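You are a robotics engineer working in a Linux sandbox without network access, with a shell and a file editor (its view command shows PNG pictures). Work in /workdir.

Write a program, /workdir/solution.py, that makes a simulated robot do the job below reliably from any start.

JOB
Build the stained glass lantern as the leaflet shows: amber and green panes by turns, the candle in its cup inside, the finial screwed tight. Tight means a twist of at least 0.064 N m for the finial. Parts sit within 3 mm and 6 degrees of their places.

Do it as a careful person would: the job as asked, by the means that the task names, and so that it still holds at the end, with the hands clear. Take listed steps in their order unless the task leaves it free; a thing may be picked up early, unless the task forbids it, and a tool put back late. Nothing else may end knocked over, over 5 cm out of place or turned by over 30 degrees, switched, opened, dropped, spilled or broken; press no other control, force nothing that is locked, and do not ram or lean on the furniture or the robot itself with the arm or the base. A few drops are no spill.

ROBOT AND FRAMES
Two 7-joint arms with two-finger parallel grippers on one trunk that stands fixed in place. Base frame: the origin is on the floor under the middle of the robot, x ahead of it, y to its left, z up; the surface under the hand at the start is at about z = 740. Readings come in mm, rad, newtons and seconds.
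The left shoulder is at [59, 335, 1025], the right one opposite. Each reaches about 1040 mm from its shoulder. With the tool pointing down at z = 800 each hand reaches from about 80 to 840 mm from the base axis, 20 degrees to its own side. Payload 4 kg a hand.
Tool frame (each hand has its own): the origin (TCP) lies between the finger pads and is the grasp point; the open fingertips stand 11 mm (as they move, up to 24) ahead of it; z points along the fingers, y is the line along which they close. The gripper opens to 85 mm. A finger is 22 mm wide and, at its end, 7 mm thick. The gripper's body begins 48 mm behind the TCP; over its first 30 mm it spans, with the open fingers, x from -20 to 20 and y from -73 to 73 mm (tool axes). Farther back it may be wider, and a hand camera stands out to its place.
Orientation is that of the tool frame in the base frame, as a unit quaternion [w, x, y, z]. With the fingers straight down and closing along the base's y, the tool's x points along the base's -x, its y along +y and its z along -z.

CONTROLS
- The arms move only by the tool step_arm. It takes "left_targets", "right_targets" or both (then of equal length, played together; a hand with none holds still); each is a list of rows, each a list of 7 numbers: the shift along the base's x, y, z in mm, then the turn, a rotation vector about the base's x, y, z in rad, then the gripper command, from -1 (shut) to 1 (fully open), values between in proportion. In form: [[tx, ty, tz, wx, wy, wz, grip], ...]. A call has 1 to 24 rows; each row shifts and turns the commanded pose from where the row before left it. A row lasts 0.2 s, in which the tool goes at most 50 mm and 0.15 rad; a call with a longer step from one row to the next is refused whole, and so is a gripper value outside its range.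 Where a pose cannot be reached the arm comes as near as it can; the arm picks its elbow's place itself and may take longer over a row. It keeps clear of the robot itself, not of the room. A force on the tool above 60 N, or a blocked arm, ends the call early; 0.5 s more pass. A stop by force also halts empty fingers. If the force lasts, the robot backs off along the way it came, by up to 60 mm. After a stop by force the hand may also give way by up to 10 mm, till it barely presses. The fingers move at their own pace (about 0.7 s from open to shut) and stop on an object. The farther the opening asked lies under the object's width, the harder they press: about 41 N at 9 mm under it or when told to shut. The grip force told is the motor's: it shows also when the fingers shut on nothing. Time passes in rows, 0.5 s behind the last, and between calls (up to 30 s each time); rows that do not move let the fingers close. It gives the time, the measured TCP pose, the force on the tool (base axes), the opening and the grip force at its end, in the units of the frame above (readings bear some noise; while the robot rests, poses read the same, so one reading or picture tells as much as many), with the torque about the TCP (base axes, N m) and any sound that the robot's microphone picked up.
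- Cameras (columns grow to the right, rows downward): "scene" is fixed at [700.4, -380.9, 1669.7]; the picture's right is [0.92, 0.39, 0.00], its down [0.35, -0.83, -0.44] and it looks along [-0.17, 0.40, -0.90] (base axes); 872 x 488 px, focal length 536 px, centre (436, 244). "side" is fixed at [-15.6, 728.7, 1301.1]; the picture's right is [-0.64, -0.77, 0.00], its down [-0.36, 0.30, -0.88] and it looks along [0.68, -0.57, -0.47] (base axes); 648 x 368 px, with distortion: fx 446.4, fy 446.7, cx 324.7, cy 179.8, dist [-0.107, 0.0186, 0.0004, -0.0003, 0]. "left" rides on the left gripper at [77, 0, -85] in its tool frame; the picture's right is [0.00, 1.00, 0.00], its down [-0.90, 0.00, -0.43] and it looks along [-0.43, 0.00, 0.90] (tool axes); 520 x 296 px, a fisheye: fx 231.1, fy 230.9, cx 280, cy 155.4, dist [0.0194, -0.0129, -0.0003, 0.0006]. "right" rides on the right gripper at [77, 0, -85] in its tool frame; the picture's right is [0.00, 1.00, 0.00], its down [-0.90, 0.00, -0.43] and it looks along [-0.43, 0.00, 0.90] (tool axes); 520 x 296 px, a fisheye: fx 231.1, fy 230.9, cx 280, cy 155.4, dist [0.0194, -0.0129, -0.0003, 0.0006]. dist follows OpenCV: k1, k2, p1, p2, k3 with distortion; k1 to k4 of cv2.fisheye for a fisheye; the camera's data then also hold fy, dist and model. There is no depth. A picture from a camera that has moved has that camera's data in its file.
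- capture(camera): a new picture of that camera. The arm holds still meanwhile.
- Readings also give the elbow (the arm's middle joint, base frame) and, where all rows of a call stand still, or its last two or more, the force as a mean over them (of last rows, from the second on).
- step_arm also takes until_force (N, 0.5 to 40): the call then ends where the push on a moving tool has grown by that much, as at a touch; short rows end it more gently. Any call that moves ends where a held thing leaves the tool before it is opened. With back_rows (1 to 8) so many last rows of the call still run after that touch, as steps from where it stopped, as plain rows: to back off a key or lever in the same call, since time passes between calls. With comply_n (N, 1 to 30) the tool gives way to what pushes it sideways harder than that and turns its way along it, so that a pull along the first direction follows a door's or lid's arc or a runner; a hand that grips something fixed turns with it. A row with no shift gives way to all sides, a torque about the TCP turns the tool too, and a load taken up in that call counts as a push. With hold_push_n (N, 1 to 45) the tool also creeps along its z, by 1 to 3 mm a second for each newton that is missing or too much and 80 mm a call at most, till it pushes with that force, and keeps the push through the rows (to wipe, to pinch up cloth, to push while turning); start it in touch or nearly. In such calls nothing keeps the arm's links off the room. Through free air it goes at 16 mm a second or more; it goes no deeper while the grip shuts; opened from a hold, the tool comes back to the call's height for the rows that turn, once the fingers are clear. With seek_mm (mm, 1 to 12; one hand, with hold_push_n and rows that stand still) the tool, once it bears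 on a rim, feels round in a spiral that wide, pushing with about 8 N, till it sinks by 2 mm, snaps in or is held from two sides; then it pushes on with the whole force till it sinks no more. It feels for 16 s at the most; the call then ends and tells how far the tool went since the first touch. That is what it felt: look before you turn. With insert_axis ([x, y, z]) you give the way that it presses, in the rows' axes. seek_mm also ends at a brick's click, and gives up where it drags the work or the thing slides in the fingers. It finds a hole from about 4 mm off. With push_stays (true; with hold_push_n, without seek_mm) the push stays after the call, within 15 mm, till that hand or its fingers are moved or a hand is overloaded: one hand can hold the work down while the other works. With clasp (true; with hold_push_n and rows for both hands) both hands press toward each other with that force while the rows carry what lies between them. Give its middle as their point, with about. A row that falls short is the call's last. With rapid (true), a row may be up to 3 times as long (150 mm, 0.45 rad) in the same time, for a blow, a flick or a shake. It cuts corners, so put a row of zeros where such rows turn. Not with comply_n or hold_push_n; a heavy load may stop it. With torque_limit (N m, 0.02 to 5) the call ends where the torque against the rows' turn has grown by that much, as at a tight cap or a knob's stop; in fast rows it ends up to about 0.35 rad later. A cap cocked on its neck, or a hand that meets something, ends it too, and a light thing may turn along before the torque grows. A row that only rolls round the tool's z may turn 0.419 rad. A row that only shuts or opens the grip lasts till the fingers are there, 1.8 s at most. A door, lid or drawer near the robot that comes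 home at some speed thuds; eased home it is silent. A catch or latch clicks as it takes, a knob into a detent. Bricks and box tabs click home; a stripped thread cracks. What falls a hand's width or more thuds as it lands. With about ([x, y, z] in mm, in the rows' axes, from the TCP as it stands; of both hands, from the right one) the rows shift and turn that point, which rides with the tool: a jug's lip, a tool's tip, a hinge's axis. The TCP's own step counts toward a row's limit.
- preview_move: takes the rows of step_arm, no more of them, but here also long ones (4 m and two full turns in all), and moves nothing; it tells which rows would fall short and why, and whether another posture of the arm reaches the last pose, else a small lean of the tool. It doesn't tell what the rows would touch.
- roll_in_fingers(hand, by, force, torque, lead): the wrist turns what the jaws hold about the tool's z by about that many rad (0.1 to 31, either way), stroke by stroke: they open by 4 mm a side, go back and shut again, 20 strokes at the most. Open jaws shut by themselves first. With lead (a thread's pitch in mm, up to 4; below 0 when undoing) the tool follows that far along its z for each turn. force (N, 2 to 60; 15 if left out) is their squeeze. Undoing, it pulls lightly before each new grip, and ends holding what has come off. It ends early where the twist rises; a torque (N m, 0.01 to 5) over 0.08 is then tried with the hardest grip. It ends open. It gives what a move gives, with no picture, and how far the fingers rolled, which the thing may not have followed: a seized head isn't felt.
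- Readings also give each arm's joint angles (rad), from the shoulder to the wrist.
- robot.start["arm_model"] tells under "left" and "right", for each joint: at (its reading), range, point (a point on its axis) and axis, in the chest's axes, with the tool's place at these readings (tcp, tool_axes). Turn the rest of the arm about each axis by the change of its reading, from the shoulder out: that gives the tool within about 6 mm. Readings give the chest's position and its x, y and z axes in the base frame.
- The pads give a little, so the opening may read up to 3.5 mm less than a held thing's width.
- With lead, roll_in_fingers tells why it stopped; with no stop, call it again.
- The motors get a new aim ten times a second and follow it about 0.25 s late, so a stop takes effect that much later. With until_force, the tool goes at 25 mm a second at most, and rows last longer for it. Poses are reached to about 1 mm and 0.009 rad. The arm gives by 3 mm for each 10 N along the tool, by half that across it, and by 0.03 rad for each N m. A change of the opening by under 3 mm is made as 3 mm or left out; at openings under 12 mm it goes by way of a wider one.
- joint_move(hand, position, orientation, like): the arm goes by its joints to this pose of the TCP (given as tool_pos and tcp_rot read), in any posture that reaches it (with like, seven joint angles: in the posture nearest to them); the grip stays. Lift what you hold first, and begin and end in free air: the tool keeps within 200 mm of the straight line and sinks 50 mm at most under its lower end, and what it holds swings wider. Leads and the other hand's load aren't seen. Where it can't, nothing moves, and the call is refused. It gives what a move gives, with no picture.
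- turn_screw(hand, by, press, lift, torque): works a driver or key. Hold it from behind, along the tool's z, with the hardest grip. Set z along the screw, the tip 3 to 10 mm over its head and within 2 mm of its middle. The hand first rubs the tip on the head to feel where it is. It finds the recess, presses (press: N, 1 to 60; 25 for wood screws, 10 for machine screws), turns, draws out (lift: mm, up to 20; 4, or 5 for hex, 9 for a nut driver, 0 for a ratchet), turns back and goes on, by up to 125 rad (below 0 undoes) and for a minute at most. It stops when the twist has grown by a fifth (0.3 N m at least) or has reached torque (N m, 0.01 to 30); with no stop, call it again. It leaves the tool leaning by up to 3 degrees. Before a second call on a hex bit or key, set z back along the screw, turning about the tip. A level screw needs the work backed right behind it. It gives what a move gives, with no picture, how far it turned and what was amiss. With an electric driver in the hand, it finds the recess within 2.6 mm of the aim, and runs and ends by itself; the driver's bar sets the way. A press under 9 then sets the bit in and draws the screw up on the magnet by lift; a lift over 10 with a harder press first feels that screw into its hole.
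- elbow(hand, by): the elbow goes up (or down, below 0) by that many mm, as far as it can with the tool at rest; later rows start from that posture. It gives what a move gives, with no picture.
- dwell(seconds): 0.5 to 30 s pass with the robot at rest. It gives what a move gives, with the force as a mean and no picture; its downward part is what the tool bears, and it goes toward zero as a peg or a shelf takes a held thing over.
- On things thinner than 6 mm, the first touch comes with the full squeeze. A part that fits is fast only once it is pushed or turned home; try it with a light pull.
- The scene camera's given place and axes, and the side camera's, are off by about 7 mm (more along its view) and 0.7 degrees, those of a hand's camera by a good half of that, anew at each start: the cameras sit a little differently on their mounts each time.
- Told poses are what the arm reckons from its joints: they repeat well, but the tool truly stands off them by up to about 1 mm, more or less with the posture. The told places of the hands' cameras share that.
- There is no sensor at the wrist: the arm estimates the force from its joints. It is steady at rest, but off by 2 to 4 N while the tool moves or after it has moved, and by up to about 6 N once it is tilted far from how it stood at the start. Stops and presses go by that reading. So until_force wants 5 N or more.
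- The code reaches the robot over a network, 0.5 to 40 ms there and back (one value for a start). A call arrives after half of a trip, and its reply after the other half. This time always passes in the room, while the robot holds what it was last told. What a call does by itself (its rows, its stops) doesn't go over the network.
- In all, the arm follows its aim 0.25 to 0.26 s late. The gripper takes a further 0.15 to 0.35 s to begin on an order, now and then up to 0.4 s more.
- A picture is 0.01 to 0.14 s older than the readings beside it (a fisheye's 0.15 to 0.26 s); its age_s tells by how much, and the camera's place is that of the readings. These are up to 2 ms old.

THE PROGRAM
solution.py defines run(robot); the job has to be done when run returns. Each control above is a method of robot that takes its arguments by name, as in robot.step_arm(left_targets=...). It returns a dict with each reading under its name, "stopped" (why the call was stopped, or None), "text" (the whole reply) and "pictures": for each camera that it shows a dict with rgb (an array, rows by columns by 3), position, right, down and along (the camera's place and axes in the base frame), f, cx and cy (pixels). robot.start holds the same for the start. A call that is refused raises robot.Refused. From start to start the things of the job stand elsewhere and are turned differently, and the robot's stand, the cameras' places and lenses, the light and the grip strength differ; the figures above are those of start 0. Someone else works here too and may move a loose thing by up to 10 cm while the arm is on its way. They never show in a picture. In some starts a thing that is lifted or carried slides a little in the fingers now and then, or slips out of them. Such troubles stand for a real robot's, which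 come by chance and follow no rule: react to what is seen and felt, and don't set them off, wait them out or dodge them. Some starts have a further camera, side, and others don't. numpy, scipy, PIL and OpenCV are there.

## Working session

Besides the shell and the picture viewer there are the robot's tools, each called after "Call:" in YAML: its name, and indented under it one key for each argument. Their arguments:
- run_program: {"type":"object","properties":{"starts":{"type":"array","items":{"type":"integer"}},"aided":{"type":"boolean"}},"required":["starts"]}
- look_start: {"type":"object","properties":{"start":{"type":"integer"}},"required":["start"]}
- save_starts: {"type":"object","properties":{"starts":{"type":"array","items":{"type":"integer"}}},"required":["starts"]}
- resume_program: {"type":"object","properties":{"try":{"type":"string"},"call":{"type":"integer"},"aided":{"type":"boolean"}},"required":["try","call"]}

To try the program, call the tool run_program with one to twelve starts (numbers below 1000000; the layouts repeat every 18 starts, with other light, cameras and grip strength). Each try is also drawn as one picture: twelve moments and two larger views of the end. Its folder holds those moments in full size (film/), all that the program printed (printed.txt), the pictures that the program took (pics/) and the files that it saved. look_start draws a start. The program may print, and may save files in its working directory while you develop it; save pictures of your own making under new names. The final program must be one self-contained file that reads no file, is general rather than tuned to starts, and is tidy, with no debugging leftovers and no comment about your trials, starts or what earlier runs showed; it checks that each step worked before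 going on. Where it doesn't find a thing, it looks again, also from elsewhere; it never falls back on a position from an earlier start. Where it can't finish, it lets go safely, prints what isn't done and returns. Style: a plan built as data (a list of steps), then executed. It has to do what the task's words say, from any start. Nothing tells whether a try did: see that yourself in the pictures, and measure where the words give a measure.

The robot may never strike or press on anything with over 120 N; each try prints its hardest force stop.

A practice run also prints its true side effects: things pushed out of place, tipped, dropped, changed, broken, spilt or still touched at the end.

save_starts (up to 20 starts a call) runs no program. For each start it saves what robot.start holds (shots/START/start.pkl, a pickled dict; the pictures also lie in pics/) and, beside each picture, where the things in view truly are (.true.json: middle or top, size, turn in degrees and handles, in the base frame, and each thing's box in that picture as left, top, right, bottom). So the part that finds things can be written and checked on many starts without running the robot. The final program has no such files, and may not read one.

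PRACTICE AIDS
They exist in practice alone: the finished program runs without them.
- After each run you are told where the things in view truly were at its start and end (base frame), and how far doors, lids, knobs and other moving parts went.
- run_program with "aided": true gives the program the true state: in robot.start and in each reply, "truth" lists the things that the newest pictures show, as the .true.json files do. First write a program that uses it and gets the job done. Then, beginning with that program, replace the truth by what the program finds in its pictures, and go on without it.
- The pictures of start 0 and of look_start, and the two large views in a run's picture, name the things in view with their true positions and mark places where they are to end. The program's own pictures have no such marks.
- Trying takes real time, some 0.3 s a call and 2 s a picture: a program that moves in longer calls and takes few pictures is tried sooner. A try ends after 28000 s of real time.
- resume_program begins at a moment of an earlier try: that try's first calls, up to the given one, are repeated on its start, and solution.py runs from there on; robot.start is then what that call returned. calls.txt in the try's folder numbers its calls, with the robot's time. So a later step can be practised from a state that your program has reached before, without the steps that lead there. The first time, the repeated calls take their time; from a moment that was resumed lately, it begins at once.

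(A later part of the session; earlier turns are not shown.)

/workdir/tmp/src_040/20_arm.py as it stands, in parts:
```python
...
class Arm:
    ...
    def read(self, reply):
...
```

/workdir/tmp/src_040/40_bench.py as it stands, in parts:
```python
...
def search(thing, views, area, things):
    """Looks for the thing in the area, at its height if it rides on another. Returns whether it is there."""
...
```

Call:
run_program:
  starts: [3000,3001,3002,3003,3004,3005,3006,3007,3008]
  aided: true

```text
start 3000: the program ran to its end; ended at 714 s after 441 calls; force stops 0; side effects: none; picture: runs/042_start3000/film.png
truly, at the start (base frame, mm): lantern frame middle [614.0, 42.0, 797.0], turned -89.0 degrees; candle cup middle [585.0, 211.0, 752.0], turned -161.0 degrees; lantern candle middle [437.0, -53.0, 761.0], turned 178.0 degrees; amber pane middle [521.0, 319.0, 798.0], turned -87.0 degrees; amber pane middle [569.0, 322.0, 798.0], turned -87.0 degrees; amber pane middle [617.0, 324.0, 798.0], turned -87.0 degrees; green pane middle [457.0, -192.0, 798.0], turned -98.0 degrees; green pane middle [504.0, -199.0, 798.0], turned -98.0 degrees; green pane middle [552.0, -206.0, 798.0], turned -98.0 degrees; lantern roof middle [725.0, 532.0, 778.0], turned -83.0 degrees; finial middle [636.0, -305.0, 752.0], turned 97.0 degrees; pane rack middle [503.0, -198.0, 754.0], turned -98.0 degrees; pane rack middle [567.0, 321.0, 754.0], turned -87.0 degrees
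truly, at the end (base frame, mm): lantern frame middle [562.0, -6.0, 797.0], turned -91.0 degrees; candle cup middle [562.0, -7.0, 786.0], turned -66.0 degrees; lantern candle middle [561.0, -7.0, 799.0], turned 39.0 degrees; amber pane middle [592.0, 42.0, 804.0], turned 149.0 degrees; amber pane middle [506.0, -5.0, 804.0], turned -91.0 degrees; amber pane middle [589.0, -55.0, 804.0], turned 29.0 degrees; green pane middle [535.0, 44.0, 804.0], turned 29.0 degrees; green pane middle [534.0, -53.0, 804.0], turned -31.0 degrees; green pane middle [618.0, -8.0, 804.0], turned -91.0 degrees; lantern roof middle [562.0, -5.0, 885.0], turned 89.0 degrees; finial middle [562.0, -5.0, 934.0], turned 179.0 degrees; pane rack middle [502.0, -198.0, 754.0], turned -98.0 degrees; pane rack middle [567.0, 322.0, 754.0], turned -87.0 degrees
The lantern is built.

start 3001: the program ran to its end; ended at 735 s after 464 calls; force stops 0; side effects: none; picture: runs/042_start3001/film.png
truly, at the start (base frame, mm): lantern frame middle [619.0, 18.0, 797.0], turned -36.0 degrees; candle cup middle [478.0, 190.0, 752.0], turned 25.0 degrees; lantern candle middle [424.0, 31.0, 761.0], turned 81.0 degrees; amber pane middle [619.0, 212.0, 798.0], turned -100.0 degrees; amber pane middle [667.0, 204.0, 798.0], turned -100.0 degrees; amber pane middle [714.0, 196.0, 798.0], turned -100.0 degrees; green pane middle [421.0, -170.0, 798.0], turned -89.0 degrees; green pane middle [469.0, -170.0, 798.0], turned -89.0 degrees; green pane middle [517.0, -169.0, 798.0], turned -89.0 degrees; lantern roof middle [475.0, 405.0, 778.0], turned 156.0 degrees; finial middle [628.0, -222.0, 752.0], turned 148.0 degrees; pane rack middle [665.0, 204.0, 754.0], turned -100.0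 degrees; pane rack middle [468.0, -170.0, 754.0], turned -89.0 degrees
truly, at the end (base frame, mm): lantern frame middle [562.0, -8.0, 797.0], turned -43.0 degrees; candle cup middle [562.0, -8.0, 786.0], turned 152.0 degrees; lantern candle middle [562.0, -8.0, 799.0], turned -167.0 degrees; amber pane middle [600.0, 32.0, 804.0], turned 137.0 degrees; amber pane middle [507.0, 4.0, 804.0], turned -103.0 degrees; amber pane middle [577.0, -62.0, 804.0], turned 16.0 degrees; green pane middle [546.0, 46.0, 804.0], turned 17.0 degrees; green pane middle [523.0, -50.0, 804.0], turned -43.0 degrees; green pane middle [616.0, -22.0, 804.0], turned -103.0 degrees; lantern roof middle [562.0, -8.0, 885.0], turned 18.0 degrees; finial middle [562.0, -8.0, 934.0], turned -173.0 degrees; pane rack middle [468.0, -170.0, 754.0], turned -90.0 degrees
The lantern is built.

start 3002: the program ran to its end; ended at 728 s after 436 calls; force stops 0; side effects: none; picture: runs/042_start3002/film.png
truly, at the start (base frame, mm): lantern frame middle [623.0, 101.0, 797.0], turned -48.0 degrees; candle cup middle [381.0, 183.0, 752.0], turned 2.0 degrees; lantern candle middle [384.0, 40.0, 761.0], turned -80.0 degrees; amber pane middle [586.0, 309.0, 798.0], turned -93.0 degrees; amber pane middle [634.0, 306.0, 798.0], turned -93.0 degrees; amber pane middle [682.0, 303.0, 798.0], turned -93.0 degrees; green pane middle [459.0, -108.0, 798.0], turned -123.0 degrees; green pane middle [499.0, -134.0, 798.0], turned -123.0 degrees; green pane middle [540.0, -160.0, 798.0], turned -123.0 degrees; lantern roof middle [472.0, 570.0, 778.0], turned -153.0 degrees; finial middle [618.0, -276.0, 752.0], turned 153.0 degrees; pane rack middle [498.0, -133.0,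 754.0], turned -123.0 degrees; pane rack middle [632.0, 306.0, 754.0], turned -93.0 degrees; lantern leaflet middle [855.0, 11.0, 873.0], turned -88.0 degrees
truly, at the end (base frame, mm): lantern frame middle [550.0, 25.0, 797.0], turned -53.0 degrees; candle cup middle [549.0, 25.0, 786.0], turned 111.0 degrees; lantern candle middle [550.0, 26.0, 799.0], turned 24.0 degrees; amber pane middle [595.0, 58.0, 804.0], turned 126.0 degrees; amber pane middle [498.0, 47.0, 804.0], turned -113.0 degrees; amber pane middle [557.0, -31.0, 804.0], turned -173.0 degrees; green pane middle [543.0, 80.0, 804.0], turned 7.0 degrees; green pane middle [505.0, -9.0, 804.0], turned 127.0 degrees; green pane middle [601.0, 3.0, 804.0], turned -113.0 degrees; lantern roof middle [550.0, 24.0, 885.0], turned 69.0 degrees; finial middle [550.0, 24.0, 934.0], turned -153.0 degrees; pane rack middle [498.0, -133.0, 754.0], turned -123.0 degrees; pane rack middle [632.0, 306.0, 754.0], turned -93.0 degrees
The lantern is built.

start 3003: the program ran to its end; ended at 776 s after 498 calls; force stops 0; side effects: none; picture: runs/042_start3003/film.png
truly, at the start (base frame, mm): lantern frame middle [725.0, 27.0, 797.0], turned 121.0 degrees; candle cup middle [506.0, 107.0, 752.0], turned 111.0 degrees; lantern candle middle [495.0, -67.0, 761.0], turned -121.0 degrees; amber pane middle [619.0, 233.0, 798.0], turned -94.0 degrees; amber pane middle [667.0, 230.0, 798.0], turned -94.0 degrees; amber pane middle [715.0, 227.0, 798.0], turned -94.0 degrees; green pane middle [498.0, -234.0, 798.0], turned -85.0 degrees; green pane middle [546.0, -230.0, 798.0], turned -85.0 degrees; green pane middle [594.0, -225.0, 798.0], turned -85.0 degrees; lantern roof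 middle [729.0, 369.0, 778.0], turned -177.0 degrees; finial middle [728.0, -248.0, 752.0], turned -22.0 degrees; pane rack middle [544.0, -230.0, 754.0], turned -85.0 degrees
truly, at the end (base frame, mm): lantern frame middle [563.0, 4.0, 797.0], turned 114.0 degrees; candle cup middle [562.0, 4.0, 786.0], turned -103.0 degrees; lantern candle middle [561.0, 4.0, 799.0], turned 37.0 degrees; amber pane middle [615.0, 27.0, 804.0], turned 114.0 degrees; amber pane middle [518.0, 37.0, 804.0], turned -126.0 degrees; amber pane middle [556.0, -51.0, 804.0], turned -5.0 degrees; green pane middle [569.0, 59.0, 804.0], turned 174.0 degrees; green pane middle [512.0, -19.0, 804.0], turned -66.0 degrees; green pane middle [608.0, -29.0, 804.0], turned 54.0 degrees; lantern roof middle [563.0, 4.0, 885.0], turned -6.0 degrees; finial middle [563.0, 4.0, 934.0], turned -168.0 degrees; pane rack middle [544.0, -230.0, 754.0], turned -85.0 degrees; pane rack middle [665.0, 230.0, 754.0], turned -94.0 degrees
The lantern is built.

start 3004: the program ran to its end; ended at 862 s after 607 calls; force stops 0; side effects: none; picture: runs/042_start3004/film.png
truly, at the start (base frame, mm): lantern frame middle [619.0, 67.0, 797.0], turned 27.0 degrees; candle cup middle [351.0, 71.0, 752.0], turned -124.0 degrees; lantern candle middle [434.0, -29.0, 761.0], turned -161.0 degrees; amber pane middle [459.0, 237.0, 798.0], turned -54.0 degrees; amber pane middle [498.0, 265.0, 798.0], turned -54.0 degrees; amber pane middle [537.0, 293.0, 798.0], turned -54.0 degrees; green pane middle [612.0, -116.0, 798.0], turned -85.0 degrees; green pane middle [660.0, -112.0, 798.0], turned -85.0 degrees; green pane middle [708.0, -108.0, 798.0], turned -85.0 degrees;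 lantern roof middle [441.0, 499.0, 778.0], turned 30.0 degrees; finial middle [525.0, -265.0, 752.0], turned -163.0 degrees; pane rack middle [496.0, 264.0, 754.0], turned -54.0 degrees; pane rack middle [658.0, -112.0, 754.0], turned -85.0 degrees; lantern leaflet middle [885.0, 184.0, 873.0], turned -89.0 degrees
truly, at the end (base frame, mm): lantern frame middle [552.0, 12.0, 797.0], turned 2.0 degrees; candle cup middle [552.0, 13.0, 786.0], turned 92.0 degrees; lantern candle middle [553.0, 13.0, 799.0], turned -67.0 degrees; amber pane middle [599.0, 42.0, 804.0], turned -58.0 degrees; amber pane middle [503.0, 39.0, 804.0], turned 62.0 degrees; amber pane middle [554.0, -43.0, 804.0], turned -178.0 degrees; green pane middle [549.0, 69.0, 804.0], turned -178.0 degrees; green pane middle [505.0, -18.0, 804.0], turned -58.0 degrees; green pane middle [602.0, -13.0, 804.0], turned 62.0 degrees; lantern roof middle [552.0, 13.0, 885.0], turned -117.0 degrees; finial middle [552.0, 13.0, 934.0], turned 8.0 degrees; pane rack middle [496.0, 264.0, 754.0], turned -54.0 degrees; pane rack middle [658.0, -112.0, 754.0], turned -85.0 degrees
[10] fit_round cup 34.0 | something slipped out of the left hand
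[23] fit_round cup 34.0 | the cup was not seen where it was expected
[46] fit_pane amber 2 | something slipped out of the left hand
[73] fit_roof | something slipped out of the left hand
The lantern is built.

start 3005: the program ran to its end; ended at 763 s after 491 calls; force stops 0; side effects: none; picture: runs/042_start3005/film.png
truly, at the start (base frame, mm): lantern frame middle [644.0, 65.0, 797.0], turned -162.0 degrees; candle cup middle [434.0, 60.0, 752.0], turned 60.0 degrees; lantern candle middle [493.0, -232.0, 761.0], turned -27.0 degrees; amber pane middle [541.0, 266.0, 798.0], turned -110.0 degrees; amber pane middle [586.0, 250.0, 798.0], turned -110.0 degrees; amber pane middle [631.0, 233.0, 798.0], turned -110.0 degrees; green pane middle [557.0, -138.0, 798.0], turned -74.0 degrees; green pane middle [603.0, -124.0, 798.0], turned -74.0 degrees; green pane middle [649.0, -111.0, 798.0], turned -74.0 degrees; lantern roof middle [538.0, 446.0, 778.0], turned -61.0 degrees; finial middle [563.0, -240.0, 752.0], turned -49.0 degrees; pane rack middle [601.0, -125.0, 754.0], turned -74.0 degrees; pane rack middle [584.0, 250.0, 754.0], turned -110.0 degrees
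truly, at the end (base frame, mm): lantern frame middle [556.0, 14.0, 797.0], turned -170.0 degrees; candle cup middle [556.0, 14.0, 786.0], turned 177.0 degrees; lantern candle middle [555.0, 14.0, 799.0], turned 177.0 degrees; amber pane middle [599.0, 50.0, 804.0], turned 130.0 degrees; amber pane middle [504.0, 34.0, 804.0], turned -110.0 degrees; amber pane middle [566.0, -41.0, 804.0], turned -170.0 degrees; green pane middle [547.0, 69.0, 804.0], turned -170.0 degrees; green pane middle [514.0, -22.0, 804.0], turned -50.0 degrees; green pane middle [608.0, -5.0, 804.0], turned 70.0 degrees; lantern roof middle [556.0, 14.0, 885.0], turned 130.0 degrees; finial middle [556.0, 14.0, 934.0], turned -174.0 degrees; pane rack middle [601.0, -125.0, 754.0], turned -74.0 degrees; pane rack middle [584.0, 250.0, 754.0], turned -110.0 degrees
The lantern is built.

start 3006: the program ran to its end; ended at 810 s after 516 calls; force stops 0; side effects: none; picture: runs/042_start3006/film.png
truly, at the start (base frame, mm): lantern frame middle [646.0, 88.0, 797.0], turned 85.0 degrees; candle cup middle [494.0, 74.0, 752.0], turned -109.0 degrees; lantern candle middle [682.0, -71.0, 761.0], turned -141.0 degrees; amber pane middle [589.0, 280.0, 798.0], turned -105.0 degrees; amber pane middle [636.0, 268.0, 798.0], turned -105.0 degrees; amber pane middle [682.0, 255.0, 798.0], turned -105.0 degrees; green pane middle [563.0, -201.0, 798.0], turned -117.0 degrees; green pane middle [606.0, -223.0, 798.0], turned -117.0 degrees; green pane middle [649.0, -245.0, 798.0], turned -117.0 degrees; lantern roof middle [518.0, 448.0, 778.0], turned 81.0 degrees; finial middle [725.0, -253.0, 752.0], turned 68.0 degrees; pane rack middle [604.0, -223.0, 754.0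], turned -117.0 degrees; pane rack middle [634.0, 268.0, 754.0], turned -105.0 degrees
truly, at the end (base frame, mm): lantern frame middle [566.0, -6.0, 797.0], turned 55.0 degrees; candle cup middle [566.0, -5.0, 786.0], turned -9.0 degrees; lantern candle middle [566.0, -4.0, 799.0], turned -36.0 degrees; amber pane middle [617.0, 18.0, 804.0], turned 115.0 degrees; amber pane middle [520.0, 26.0, 804.0], turned -125.0 degrees; amber pane middle [561.0, -61.0, 804.0], turned 175.0 degrees; green pane middle [570.0, 50.0, 804.0], turned -5.0 degrees; green pane middle [515.0, -29.0, 804.0], turned 115.0 degrees; green pane middle [612.0, -37.0, 804.0], turned -125.0 degrees; lantern roof middle [566.0, -5.0, 885.0], turned -63.0 degrees; finial middle [566.0, -5.0, 934.0], turned -145.0 degrees; pane rack middle [604.0, -222.0, 754.0], turned -117.0 degrees; pane rack middle [634.0, 268.0, 754.0], turned -105.0 degrees
The lantern is built.

start 3007: the program ran to its end; ended at 581 s after 561 calls; force stops 0; side effects: none; picture: runs/042_start3007/film.png
truly, at the start (base frame, mm): lantern frame middle [596.0, 2.0, 797.0], turned -167.0 degrees; candle cup middle [533.0, 147.0, 752.0], turned -143.0 degrees; lantern candle middle [443.0, 6.0, 761.0], turned 25.0 degrees; amber pane middle [502.0, 310.0, 798.0], turned -93.0 degrees; amber pane middle [550.0, 308.0, 798.0], turned -93.0 degrees; amber pane middle [598.0, 305.0, 798.0], turned -93.0 degrees; green pane middle [540.0, -159.0, 798.0], turned -95.0 degrees; green pane middle [588.0, -163.0, 798.0], turned -95.0 degrees; green pane middle [636.0, -167.0, 798.0], turned -95.0 degrees; lantern roof middle [693.0, 503.0, 778.0], turned 164.0 degrees; finial middle [450.0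, -264.0, 752.0], turned 112.0 degrees; pane rack middle [586.0, -163.0, 754.0], turned -95.0 degrees; pane rack middle [548.0, 308.0, 754.0], turned -93.0 degrees; lantern leaflet middle [828.0, 173.0, 873.0], turned -85.0 degrees
truly, at the end (base frame, mm): lantern frame middle [562.0, -10.0, 797.0], turned -177.0 degrees; candle cup middle [562.0, -11.0, 786.0], turned -42.0 degrees; lantern candle middle [563.0, -11.0, 799.0], turned 121.0 degrees; amber pane middle [609.0, 20.0, 804.0], turned 123.0 degrees; amber pane middle [512.0, 15.0, 804.0], turned -117.0 degrees; amber pane middle [565.0, -66.0, 804.0], turned 3.0 degrees; green pane middle [559.0, 47.0, 804.0], turned 3.0 degrees; green pane middle [515.0, -41.0, 804.0], turned -57.0 degrees; green pane middle [612.0, -35.0, 804.0], turned 63.0 degrees; lantern roof middle [563.0, -10.0, 885.0], turned 3.0 degrees; finial middle [564.0, -112.0, 752.0], turned 79.0 degrees; pane rack middle [548.0, 308.0, 754.0], turned -93.0 degrees; pane rack middle [586.0, -163.0, 754.0], turned -95.0 degrees
[73] screw_finial | the finial is not seen down in its seat
[73] screw_finial | no hand can get at the finial
[73] screw_finial | no hand can get at the finial
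[73] screw_finial | no hand can get at the finial
[73] screw_finial | no hand can get at the finial
[73] screw_finial | no hand can get at the finial
[73] screw_finial | no hand can get at the finial
[73] screw_finial | no hand can get at the finial
[73] screw_finial | no hand can get at the finial
[73] screw_finial | no hand can get at the finial
[73] screw_finial | no hand can get at the finial
[73] screw_finial | no hand can get at the finial
Not done: screw the finial tight; take the hands away

start 3008: the program ran to its end; ended at 736 s after 482 calls; force stops 0; side effects: none; picture: runs/042_start3008/film.png
truly, at the start (base frame, mm): lantern frame middle [574.0, -26.0, 797.0], turned 105.0 degrees; candle cup middle [411.0, 65.0, 752.0], turned -12.0 degrees; lantern candle middle [402.0, -46.0, 761.0], turned 102.0 degrees; amber pane middle [518.0, 167.0, 798.0], turned -86.0 degrees; amber pane middle [566.0, 171.0, 798.0], turned -86.0 degrees; amber pane middle [614.0, 174.0, 798.0], turned -86.0 degrees; green pane middle [605.0, -213.0, 798.0], turned -98.0 degrees; green pane middle [653.0, -219.0, 798.0], turned -98.0 degrees; green pane middle [701.0, -226.0, 798.0], turned -98.0 degrees; lantern roof middle [620.0, 385.0, 778.0], turned 158.0 degrees; finial middle [639.0, -335.0, 752.0], turned 97.0 degrees; pane rack middle [564.0, 171.0, 754.0], turned -86.0 degrees; pane rack middle [651.0, -219.0, 754.0], turned -98.0 degrees
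truly, at the end (base frame, mm): lantern frame middle [562.0, -11.0, 797.0], turned 108.0 degrees; candle cup middle [562.0, -11.0, 786.0], turned 76.0 degrees; lantern candle middle [562.0, -10.0, 799.0], turned -6.0 degrees; amber pane middle [574.0, 44.0, 804.0], turned -13.0 degrees; amber pane middle [509.0, -28.0, 804.0], turned -72.0 degrees; amber pane middle [603.0, -48.0, 804.0], turned 48.0 degrees; green pane middle [521.0, 27.0, 804.0], turned -133.0 degrees; green pane middle [550.0, -65.0, 804.0], turned -12.0 degrees; green pane middle [616.0, 6.0, 804.0], turned -72.0 degrees; lantern roof middle [562.0, -11.0, 885.0], turned -13.0 degrees; finial middle [562.0, -11.0, 934.0], turned -168.0 degrees; pane rack middle [651.0, -219.0, 754.0], turned -98.0 degrees; pane rack middle [564.0, 171.0, 754.0], turned -86.0 degrees
[31] fit_pane amber 4 | something slipped out of the left hand
[58] screw_finial | something slipped out of the left hand
[58] recover | something slipped out of the left hand
[59] screw_finial | the finial slipped out
The lantern is built.
```

```bash
cd /workdir; n=$(grep -n "== screw_finial" runs/042_start3007/notes.txt | head -1 | cut -d: -f1); sed -n "$n,\$p" runs/042_start3007/notes.txt | head -70 | cut -c1-260; cat tmp/show.py
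```

```text
== screw_finial t 384.8
[52] t=394 call=325 right grasp<take<lay_for_tipping<stand_up w=45.9 [449.6, -259.6, 971.4]
   fit finial on_table OK [0.99] moved [-0.6, -1.0, 0.0] err [0.3, -0.7, 0.1] tilt 89/90.0
[53] t=397 call=329 right grasp<take<lay_for_tipping<stand_up w=45.9 [448.6, -261.8, 810.7]
   fit finial on_table OK [0.96] moved [0.4, 0.6, -0.0] err [0.8, -0.1, 0.1] tilt 89/90.0
[54] t=403 call=334 right grasp<take<lay_for_tipping<stand_up w=24.8 [449.6, -261.0, 765.3]
   fit finial on_table OK [0.87] moved [0.7, 0.6, 0.0] err [0.9, -0.3, 0.1] tilt 89/90.0
[55] t=411 call=340 right look_at_load<set_down<carry_to<lay_for_tipping w=24.8 [370.8, 23.0, 974.5]
   fit finial in_hand OK [0.91, 0.9, 0.9, 0.27] moved [-0.1, 0.6, -1.0] err [0.4, -0.4, -1.7] tilt 89/89.7
   lower short -0.9
[56] t=437 call=355 left grasp<stand_up<pick<screw_finial w=43.9 [368.3, 17.7, 972.4]
   fit finial on_table OK [0.92] moved [3.0, -3.4, -0.0] err [0.1, -1.2, 0.1] tilt 87/90.0
[57] t=440 call=358 left grasp<stand_up<pick<screw_finial w=43.9 [371.5, 14.1, 812.4]
   fit finial on_table OK [0.93] moved [-0.6, -0.1, -0.0] err [-0.6, -1.3, 0.1] tilt 87/90.0
[58] t=446 call=363 left grasp<stand_up<pick<screw_finial w=24.8 [369.2, 14.4, 767.6]
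   fit finial on_table OK [0.68] moved [0.0, -0.2, -0.0] err [-1.1, -0.9, 0.1] tilt 87/90.0
[59] t=452 call=367 left look_at_load<set_down<stand_up<pick w=24.8 [382.9, 27.6, 822.0]
   fit finial in_hand OK [0.72, 0.37, 0.06, 0.22] moved [-0.1, 0.0, -0.8] err [-1.3, -1.0, 0.4] tilt 3/0.4
   lower short 0.5
[60] t=460 call=375 left stand_up<pick<screw_finial w=45.2 [398.5, 42.0, 791.1]
   fit finial on_table OK [0.95] moved [-1.2, -1.2, -0.0] err [-1.5, -1.8, -0.0] tilt 0/0.0
   elbow left 463.4 [404.1, 294.1, 1264.0]
   elbow left 464.6 [395.9, 262.0, 1269.0]
[61] t=474 call=384 left grasp<take<pick<screw_finial w=45.2 [368.9, 15.5, 973.0]
   fit finial on_table OK [0.92] moved [1.8, 0.4, -0.0] err [0.3, -1.4, -0.0] tilt 0/0.0
[62] t=477 call=387 left grasp<take<pick<screw_finial w=45.2 [372.2, 16.1, 813.5]
   fit finial on_table OK [0.8] moved [-0.3, -0.3, 0.0] err [0.0, -1.8, -0.0] tilt 0/0.0
[63] t=484 call=394 left grasp<take<pick<screw_finial w=24.5 [371.2, 14.8, 769.3]
   fit finial on_table OK [0.79] moved [0.9, -0.8, -0.0] err [0.2, -0.8, -0.0] tilt 0/0.0
   elbow left 489.9 [184.9, 232.2, 1415.0]
[64] t=495 call=401 left look_at_load<insert<screw_finial w=24.5 [563.8, -14.4, 976.2]
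   fit finial in_hand OK [0.49, 0.5, 0.35, 0.51] moved [-0.1, -0.2, -1.0] err [-1.3, 0.1, -1.1] tilt 0/0.6
   fit roof on_table OK [0.81] moved [1.4, -0.5, 0.0] err [0.8, -1.4, -0.0] tilt 0/0.0
   lower short 4.9
[65] t=502 call=409 left look_at_load<insert<screw_finial w=24.5 [564.7, -12.0, 968.0]
   fit finial in_hand OK [0.47, 0.46, 0.41, 0.26] moved [-0.1, 0.3, 0.1] err [-1.3, 0.5, -1.2] tilt 1/0.3
   fit roof on_table OK [0.84] moved [-0.3, 0.3, -0.0] err [0.5, -1.1, -0.0] tilt 0/0.0
   lower short 5.2
[66] t=510 call=417 left look_at_load<insert<screw_finial w=24.5 [564.4, -13.2, 968.0]
   fit finial in_hand OK [0.46, 0.71, 0.41, 0.25] moved [0.9, 1.2, -2.4] err [-0.7, 1.8, -3.6] tilt 1/0.3
   fit roof on_table OK [0.88] moved [-0.2, -0.3, -0.0] err [0.3, -1.4, -0.0] tilt 0/0.0
   lower short 2.7
   >> step_arm 516.9 rest<jaws<let_go<insert ['heard: thud']
[67] t=520 call=428 left views_of<confirm<screw_finial w=36.0 [564.1, -15.4, 1012.3]
   fit roof on_table OK [0.84] moved [0.0, -0.3, -0.0] err [0.3, -1.6, -0.0] tilt 0/0.0
   fit finial in_seat FAIL [0.02, 0.02, 0.04] moved [0.0, 0.0, 0.0] err [-0.7, 100.4, 188.0] tilt 89/0.0
[68] t=530 call=432 right look_from<look_at<views_of<confirm w=43.9 [564.3, -70.1, 1013.6]
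   fit roof on_table OK [0.86] moved [0.7, 1.2, -0.0] err [1.1, -0.4, -0.0] tilt 0/0.0
   fit finial in_seat FAIL [0.04, 0.02, 0.0] moved [0.0, 0.0, 0.0] err [0.1, 101.6, 188.0] tilt 89/0.0
[69] t=534 call=435 right look_from<look_at<views_of<confirm w=43.9 [588.7, -13.1, 1012.4]
   fit roof on_table OK [0.74] moved [0.6, 0.6, -0.0] err [1.6, 0.3, -0.0] tilt 0/0.0
   fit finial in_seat FAIL [0.12, 0.1, 0.03] moved [0.0, 0.0, 0.0] err [0.6, 102.3, 188.0] tilt 89/0.0
[70] t=538 call=438 right look_from<look_at<views_of<confirm w=43.9 [531.2, 39.1, 1011.7]
   fit roof on_table OK [0.85] moved [-1.4, 0.7, 0.0] err [0.2, 0.9, -0.0] tilt 0/0.0
   fit finial in_seat FAIL [0.07, 0.05, 0.06] moved [0.0, 0.0, 0.0] err [-0.8, 102.9, 188.0] tilt 89/0.0
[71] t=539 call=440 right views_of<find<track_down<confirm w=43.9 [531.2, 39.1, 1011.8]
   fit roof on_table OK [0.87] moved [-0.0, -0.1, -0.0] err [0.2, 0.9, -0.0] tilt 0/0.0
   fit finial in_seat FAIL [0.11, 0.02, 0.02] moved [0.0, 0.0, 0.0] err [-0.8, 102.9, 188.0] tilt 89/0.0
   fit finial on_table FAIL [] moved [0.0, 0.0, 0.0] err [-0.8, 102.9, 11.0] tilt 89/0.0
[72] t=547 call=444 right look_from<look_at<views_of<find w=43.9 [566.4, -95.7, 1000.8]
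   fit roof on_table OK [0.87] moved [0.5, -0.6, -0.0] err [0.7, 0.2, -0.0] tilt 0/0.0
   fit finial in_seat FAIL [0.05, 0.02, 0.02] moved [0.0, 0.0, 0.0] err [-0.3, 102.2, 188.0] tilt 89/0.0
   fit finial on_table FAIL [0.0, 0.0, 0.0, 0.0, 0.0, 0.0] moved [0.0, 0.0, 0.0] err [-0.8, 102.9, 11.0] tilt 89/0.0
[73] t=551 call=447 right look_from<look_at<views_of<find w=43.9 [590.0, -16.0, 999.6]
   fit roof on_table OK [0.83] moved [0.1, -0.1, -0.0] err [0.7, 0.1, -0.0] tilt 0/0.0
   fit finial in_seat FAIL [0.07, 0.01, 0.02] moved [0.0, 0.0, 0.0] err [-0.3, 102.1, 188.0] tilt 89/0.0
   fit finial on_table OK [0.66, 0.57, 0.4, 0.47, 0.69, 0.34] moved [-20.0, -101.7, 12.1] err [2.2, 0.3, 0.1] tilt 89/90.0
SETBACK the finial is not seen down in its seat
== recover t 551.2
== screw_finial t 554.0
import sys; sys.path.insert(0,'dev')
from replay import *
R=Run(sys.argv[1]); ids=[int(a) for a in sys.argv[2].split(',')]
ims=[]
for i in ids:
    e=R.L[i]; v=R.view(e); im=(255*(v.raw/255.)**.8).astype(np.uint8); im=cv2.resize(im,None,fx=1.5,fy=1.5,interpolation=cv2.INTER_CUBIC)
    cv2.putText(im,str(i),(5,20),0,.7,(255,255,0),2); ims.append(im)
if len(ims)%2: ims.append(ims[0]*0)
cv2.imwrite('tmp/show.png',np.vstack([np.hstack(ims[k:k+2]) for k in range(0,len(ims),2)])[...,::-1])
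```

View /workdir/runs/042_start3007/film.png

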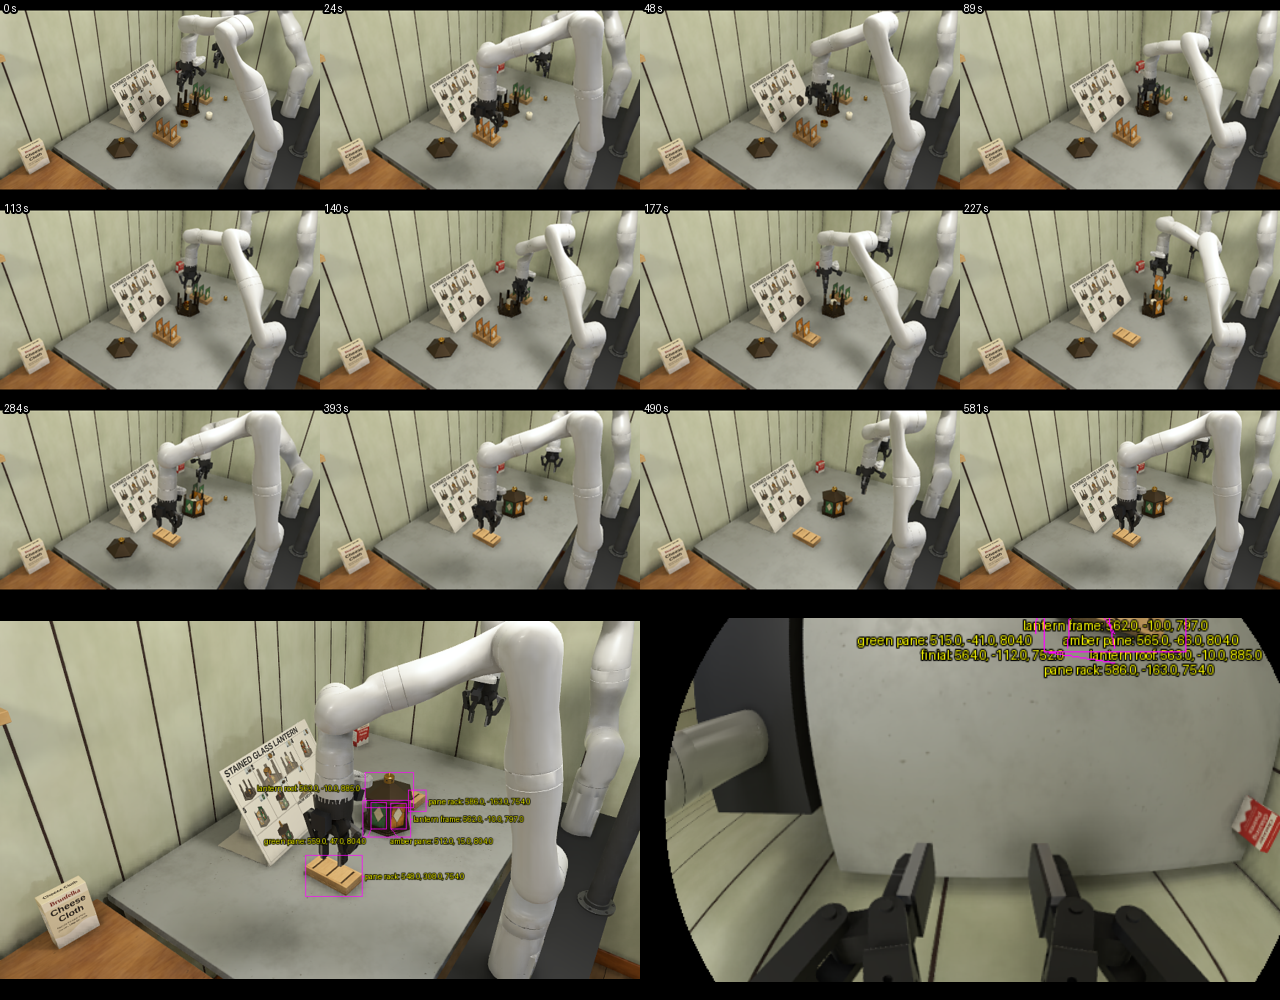

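```bash
cd /workdir; python - <<'E'
import glob,re
for f in sorted(glob.glob('runs/0[2-4]*_start*/notes.txt')):
    L=open(f).read().split('\n'); out=[]
    for i,l in enumerate(L):
        if 'look_at_load<insert<screw_finial' in l:
            s=''
            for m in L[i+1:i+6]:
                if m.startswith('['): break
                a=re.search(r'fit (\w+) \w+ (\w+) (\[.*?\]) moved (\[.*?\])(?: err (\[.*?\]))?',m)
                if a: s+=' %s %.2f mz%s e%s'%(a[1][0],max(eval(a[3])),eval(a[4])[2] if a[1]=='finial' else '',a[5])
                a=re.search(r'lower short (\S+)',m)
                if a: s+=' SHORT '+a[1]
            out.append(s)
    if out and int(f[5:8])>=29: print(f[5:-10],' |'.join(out).replace(', ',','))
E
```

```text
029_start1028  f 0.44 mz1.5 e[0.6,-1.2,1.9] r 0.92 mz e[0.5,-1.6,-0.0] SHORT -1.3
029_start1042  f 0.53 mz-0.4 e[-0.6,-0.1,-0.1] r 0.93 mz e[-0.2,0.1,-0.0] SHORT -0.6
029_start1068  f 0.49 mz0.8 e[-0.3,-0.3,0.4] r 0.83 mz e[0.2,-0.9,-0.0] SHORT 0.7
029_start1072  f 0.56 mz1.1 e[-0.4,-0.5,1.0] r 0.91 mz e[-1.0,0.3,0.0] SHORT 0.9
029_start15  f 0.57 mz0.7 e[-0.3,-0.6,0.2] r 0.93 mz e[-1.0,-0.1,-0.0] SHORT 0.6
029_start78  f 0.58 mz0.2 e[-0.7,-0.3,0.4] r 0.94 mz e[0.6,-0.3,-0.0] SHORT 0.9
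029_start79  f 0.36 mz0.2 e[0.1,0.9,0.2] r 0.90 mz e[0.5,-0.4,-0.0] SHORT 5.2 | f 0.35 mz-0.3 e[-0.4,0.3,-0.1] r 0.94 mz e[0.5,-0.5,-0.0] SHORT 0.2
029_start94  f 0.49 mz-0.5 e[0.4,-0.5,-0.5] r 0.92 mz e[0.8,0.0,-0.0] SHORT -0.2
030_start1001  f 0.60 mz1.5 e[0.4,0.3,1.3] r 0.93 mz e[-0.5,0.5,0.0] SHORT 1.5
030_start1007  f 0.45 mz-0.3 e[0.2,0.2,-0.9] r 0.88 mz e[0.3,-0.6,-0.0] SHORT -1.1
030_start1009  f 0.68 mz-0.7 e[-0.6,0.1,-0.9] r 0.88 mz e[-0.7,-0.5,-0.0] SHORT -0.6
030_start1029  f 0.52 mz0.8 e[-0.9,0.3,1.1] r 0.88 mz e[1.0,0.7,0.0] SHORT 0.9
030_start1040  f 0.57 mz-0.0 e[-1.1,1.5,-0.2] r 0.90 mz e[0.5,0.3,0.0] SHORT -0.0
030_start1052  f 0.52 mz1.5 e[-0.6,-1.3,1.0] r 0.82 mz e[-0.8,-1.4,-0.0] SHORT 1.5
030_start1059  f 0.46 mz0.4 e[-0.8,0.6,0.2] r 0.91 mz e[0.5,0.2,-0.0] SHORT -2.2
030_start1065  f 0.58 mz-0.0 e[0.1,-0.1,-0.0] r 0.91 mz e[0.8,-1.0,-0.0] SHORT 0.1
030_start12  f 0.52 mz-0.0 e[-0.1,-0.1,-0.4] r 0.83 mz e[-0.2,-1.2,-0.0] SHORT -0.0
032_start1049  f 0.59 mz0.7 e[-1.5,-1.3,1.2] r 0.91 mz e[-0.6,-1.4,-0.0] SHORT 0.8
032_start1050  f 0.50 mz2.0 e[0.8,-0.5,1.0] r 0.83 mz e[-0.3,-0.3,-0.0] SHORT 1.2
032_start2000  f 0.53 mz-0.5 e[-1.0,1.2,-1.0] r 0.91 mz e[0.6,0.3,-0.0] SHORT -0.5
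032_start2001  f 0.43 mz0.8 e[-0.9,1.0,-0.0] r 0.93 mz e[-0.6,0.7,-0.0] SHORT 0.6
032_start2002  f 0.50 mz0.7 e[-1.0,1.2,0.7] r 0.88 mz e[-0.2,0.9,-0.0] SHORT 0.5
032_start2003  f 0.41 mz1.5 e[-0.4,-1.0,1.4] r 0.94 mz e[-0.6,-0.9,0.0] SHORT 1.6
032_start2004  f 0.60 mz-0.6 e[-0.5,-0.2,-0.4] r 0.85 mz e[0.8,-1.2,-0.0] SHORT 0.2
032_start2005  f 0.51 mz-0.0 e[-0.4,-1.2,0.3] r 0.85 mz e[-0.2,-0.9,-0.0] SHORT -0.1
032_start2006  f 0.61 mz0.9 e[0.4,-1.2,0.5] r 0.89 mz e[-0.0,-1.2,-0.0] SHORT 1.2
032_start2007  f 0.57 mz0.1 e[-1.2,0.7,0.2] r 0.91 mz e[-0.4,-0.5,-0.0] SHORT 0.2
042_start3000  f 0.55 mz3.8 e[-0.7,0.6,1.3] r 0.92 mz e[0.2,-0.1,0.0] SHORT 1.1
042_start3001  f 0.54 mz0.1 e[-1.1,0.8,-0.1] r 0.89 mz e[1.3,1.0,-0.0] SHORT -0.2
042_start3002  f 0.52 mz1.1 e[0.3,-0.3,1.0] r 0.88 mz e[-0.2,-0.2,-0.0] SHORT 1.0
042_start3003  f 0.54 mz1.1 e[-0.7,0.1,0.5] r 0.90 mz e[-0.9,-0.4,-0.0] SHORT 1.1
042_start3004  f 0.45 mz0.8 e[-0.9,1.3,0.5] r 0.80 mz e[0.2,1.4,-0.0] SHORT 0.6
042_start3005  f 0.63 mz1.1 e[-0.5,-0.3,1.1] r 0.90 mz e[-1.6,0.1,-0.0] SHORT 1.1
042_start3006  f 0.39 mz0.3 e[-1.2,0.1,0.5] r 0.88 mz e[-0.4,-0.3,-0.0] SHORT 0.2
042_start3007  f 0.51 mz-1.0 e[-1.3,0.1,-1.1] r 0.81 mz e[0.8,-1.4,-0.0] SHORT 4.9 | f 0.47 mz0.1 e[-1.3,0.5,-1.2] r 0.84 mz e[0.5,-1.1,-0.0] SHORT 5.2 | f 0.71 mz-2.4 e[-0.7,1.8,-3.6] r 0.88 mz e[0.3,-1.4,-0.0] SHORT 2.7
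042_start3008  f 0.47 mz0.3 e[0.3,-0.4,0.0] r 0.86 mz e[-0.0,0.5,-0.0] SHORT 0.2
```

```bash
cd /workdir; python tmp/show.py runs/042_start3007 63,64,65,66; cat dev/replay.py
```

```text
import os; os.environ['OMP_NUM_THREADS']='1'
import sys,types,pickle,glob,numpy as np,cv2
sys.path.insert(0,'dev')
np.set_printoptions(precision=2,suppress=True,linewidth=220)
def load(edit=None):
    m=types.ModuleType('sol'); sys.modules['sol']=m
    s=''.join(open(f).read() for f in sorted(glob.glob('src/[0-9]*.py')))
    if edit: s=edit(s)
    exec(compile(s,'sol','exec'),m.__dict__); return m
S=load()
class FakeArm:
    def __init__(s,side): s.side=side; s.mount=np.eye(4); s.whites=[]
class Run:
        s.L=pickle.load(open(path+'/log.pkl','rb')); s.arms={k:FakeArm(k) for k in('left','right')}
        for e in s.L[:8]: s.view(e)
    def view(s,e):
        a=s.arms[e['side']]; a.pose=e['tool']; a.width=e['w']; a.mount=e['mount']; v=S.View(a,e['pic']); v.raw=e['pic']['rgb']; return v
    def things(s,e):
        T=[S.Thing(k,p) for k,p in e['belief']]
        if e['held'] is not None and e['held'] is not False: a=s.arms[e['side']]; a.pose=e['tool']; T[e['held']].hand_over(a)
        return T
def draw(view,things,which=None,scale=3,crop=None,gamma=0.75):
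    im=(255*(view.raw/255.)**gamma).astype(np.uint8)
    im=cv2.resize(im,None,fx=scale,fy=scale,interpolation=cv2.INTER_CUBIC)
    for t in (things if which is None else which):
        o=S.Outline(t,view,things)
        if len(o.points)<1: continue
        px,n=o.pixels(); off,cl,ok,_=o.measure(1.5)
        for p,c in zip(px,ok):
            cv2.circle(im,tuple(np.round(((p+.5)*scale-.5)*16).astype(int).tolist()),14,(0,255,0) if c>.5 else (255,0,0),-1,cv2.LINE_AA,4)
    if crop is not None:
        x0,y0,x1,y1=[int(c*scale) for c in crop]; im=im[y0:y1,x0:x1]
    return im
def best(thing,starts,play,views,things):
    seat=thing.seat; out=(0,seat)
    for p in starts:
        thing.pose=p; S.adjust({thing:play(thing)},views,things,reaches=(5,3,2,1.5)); q=S.quality(thing,views,things)
        if q>out[0]: out=(q,thing.seat)
    thing.seat=seat
    return out
```

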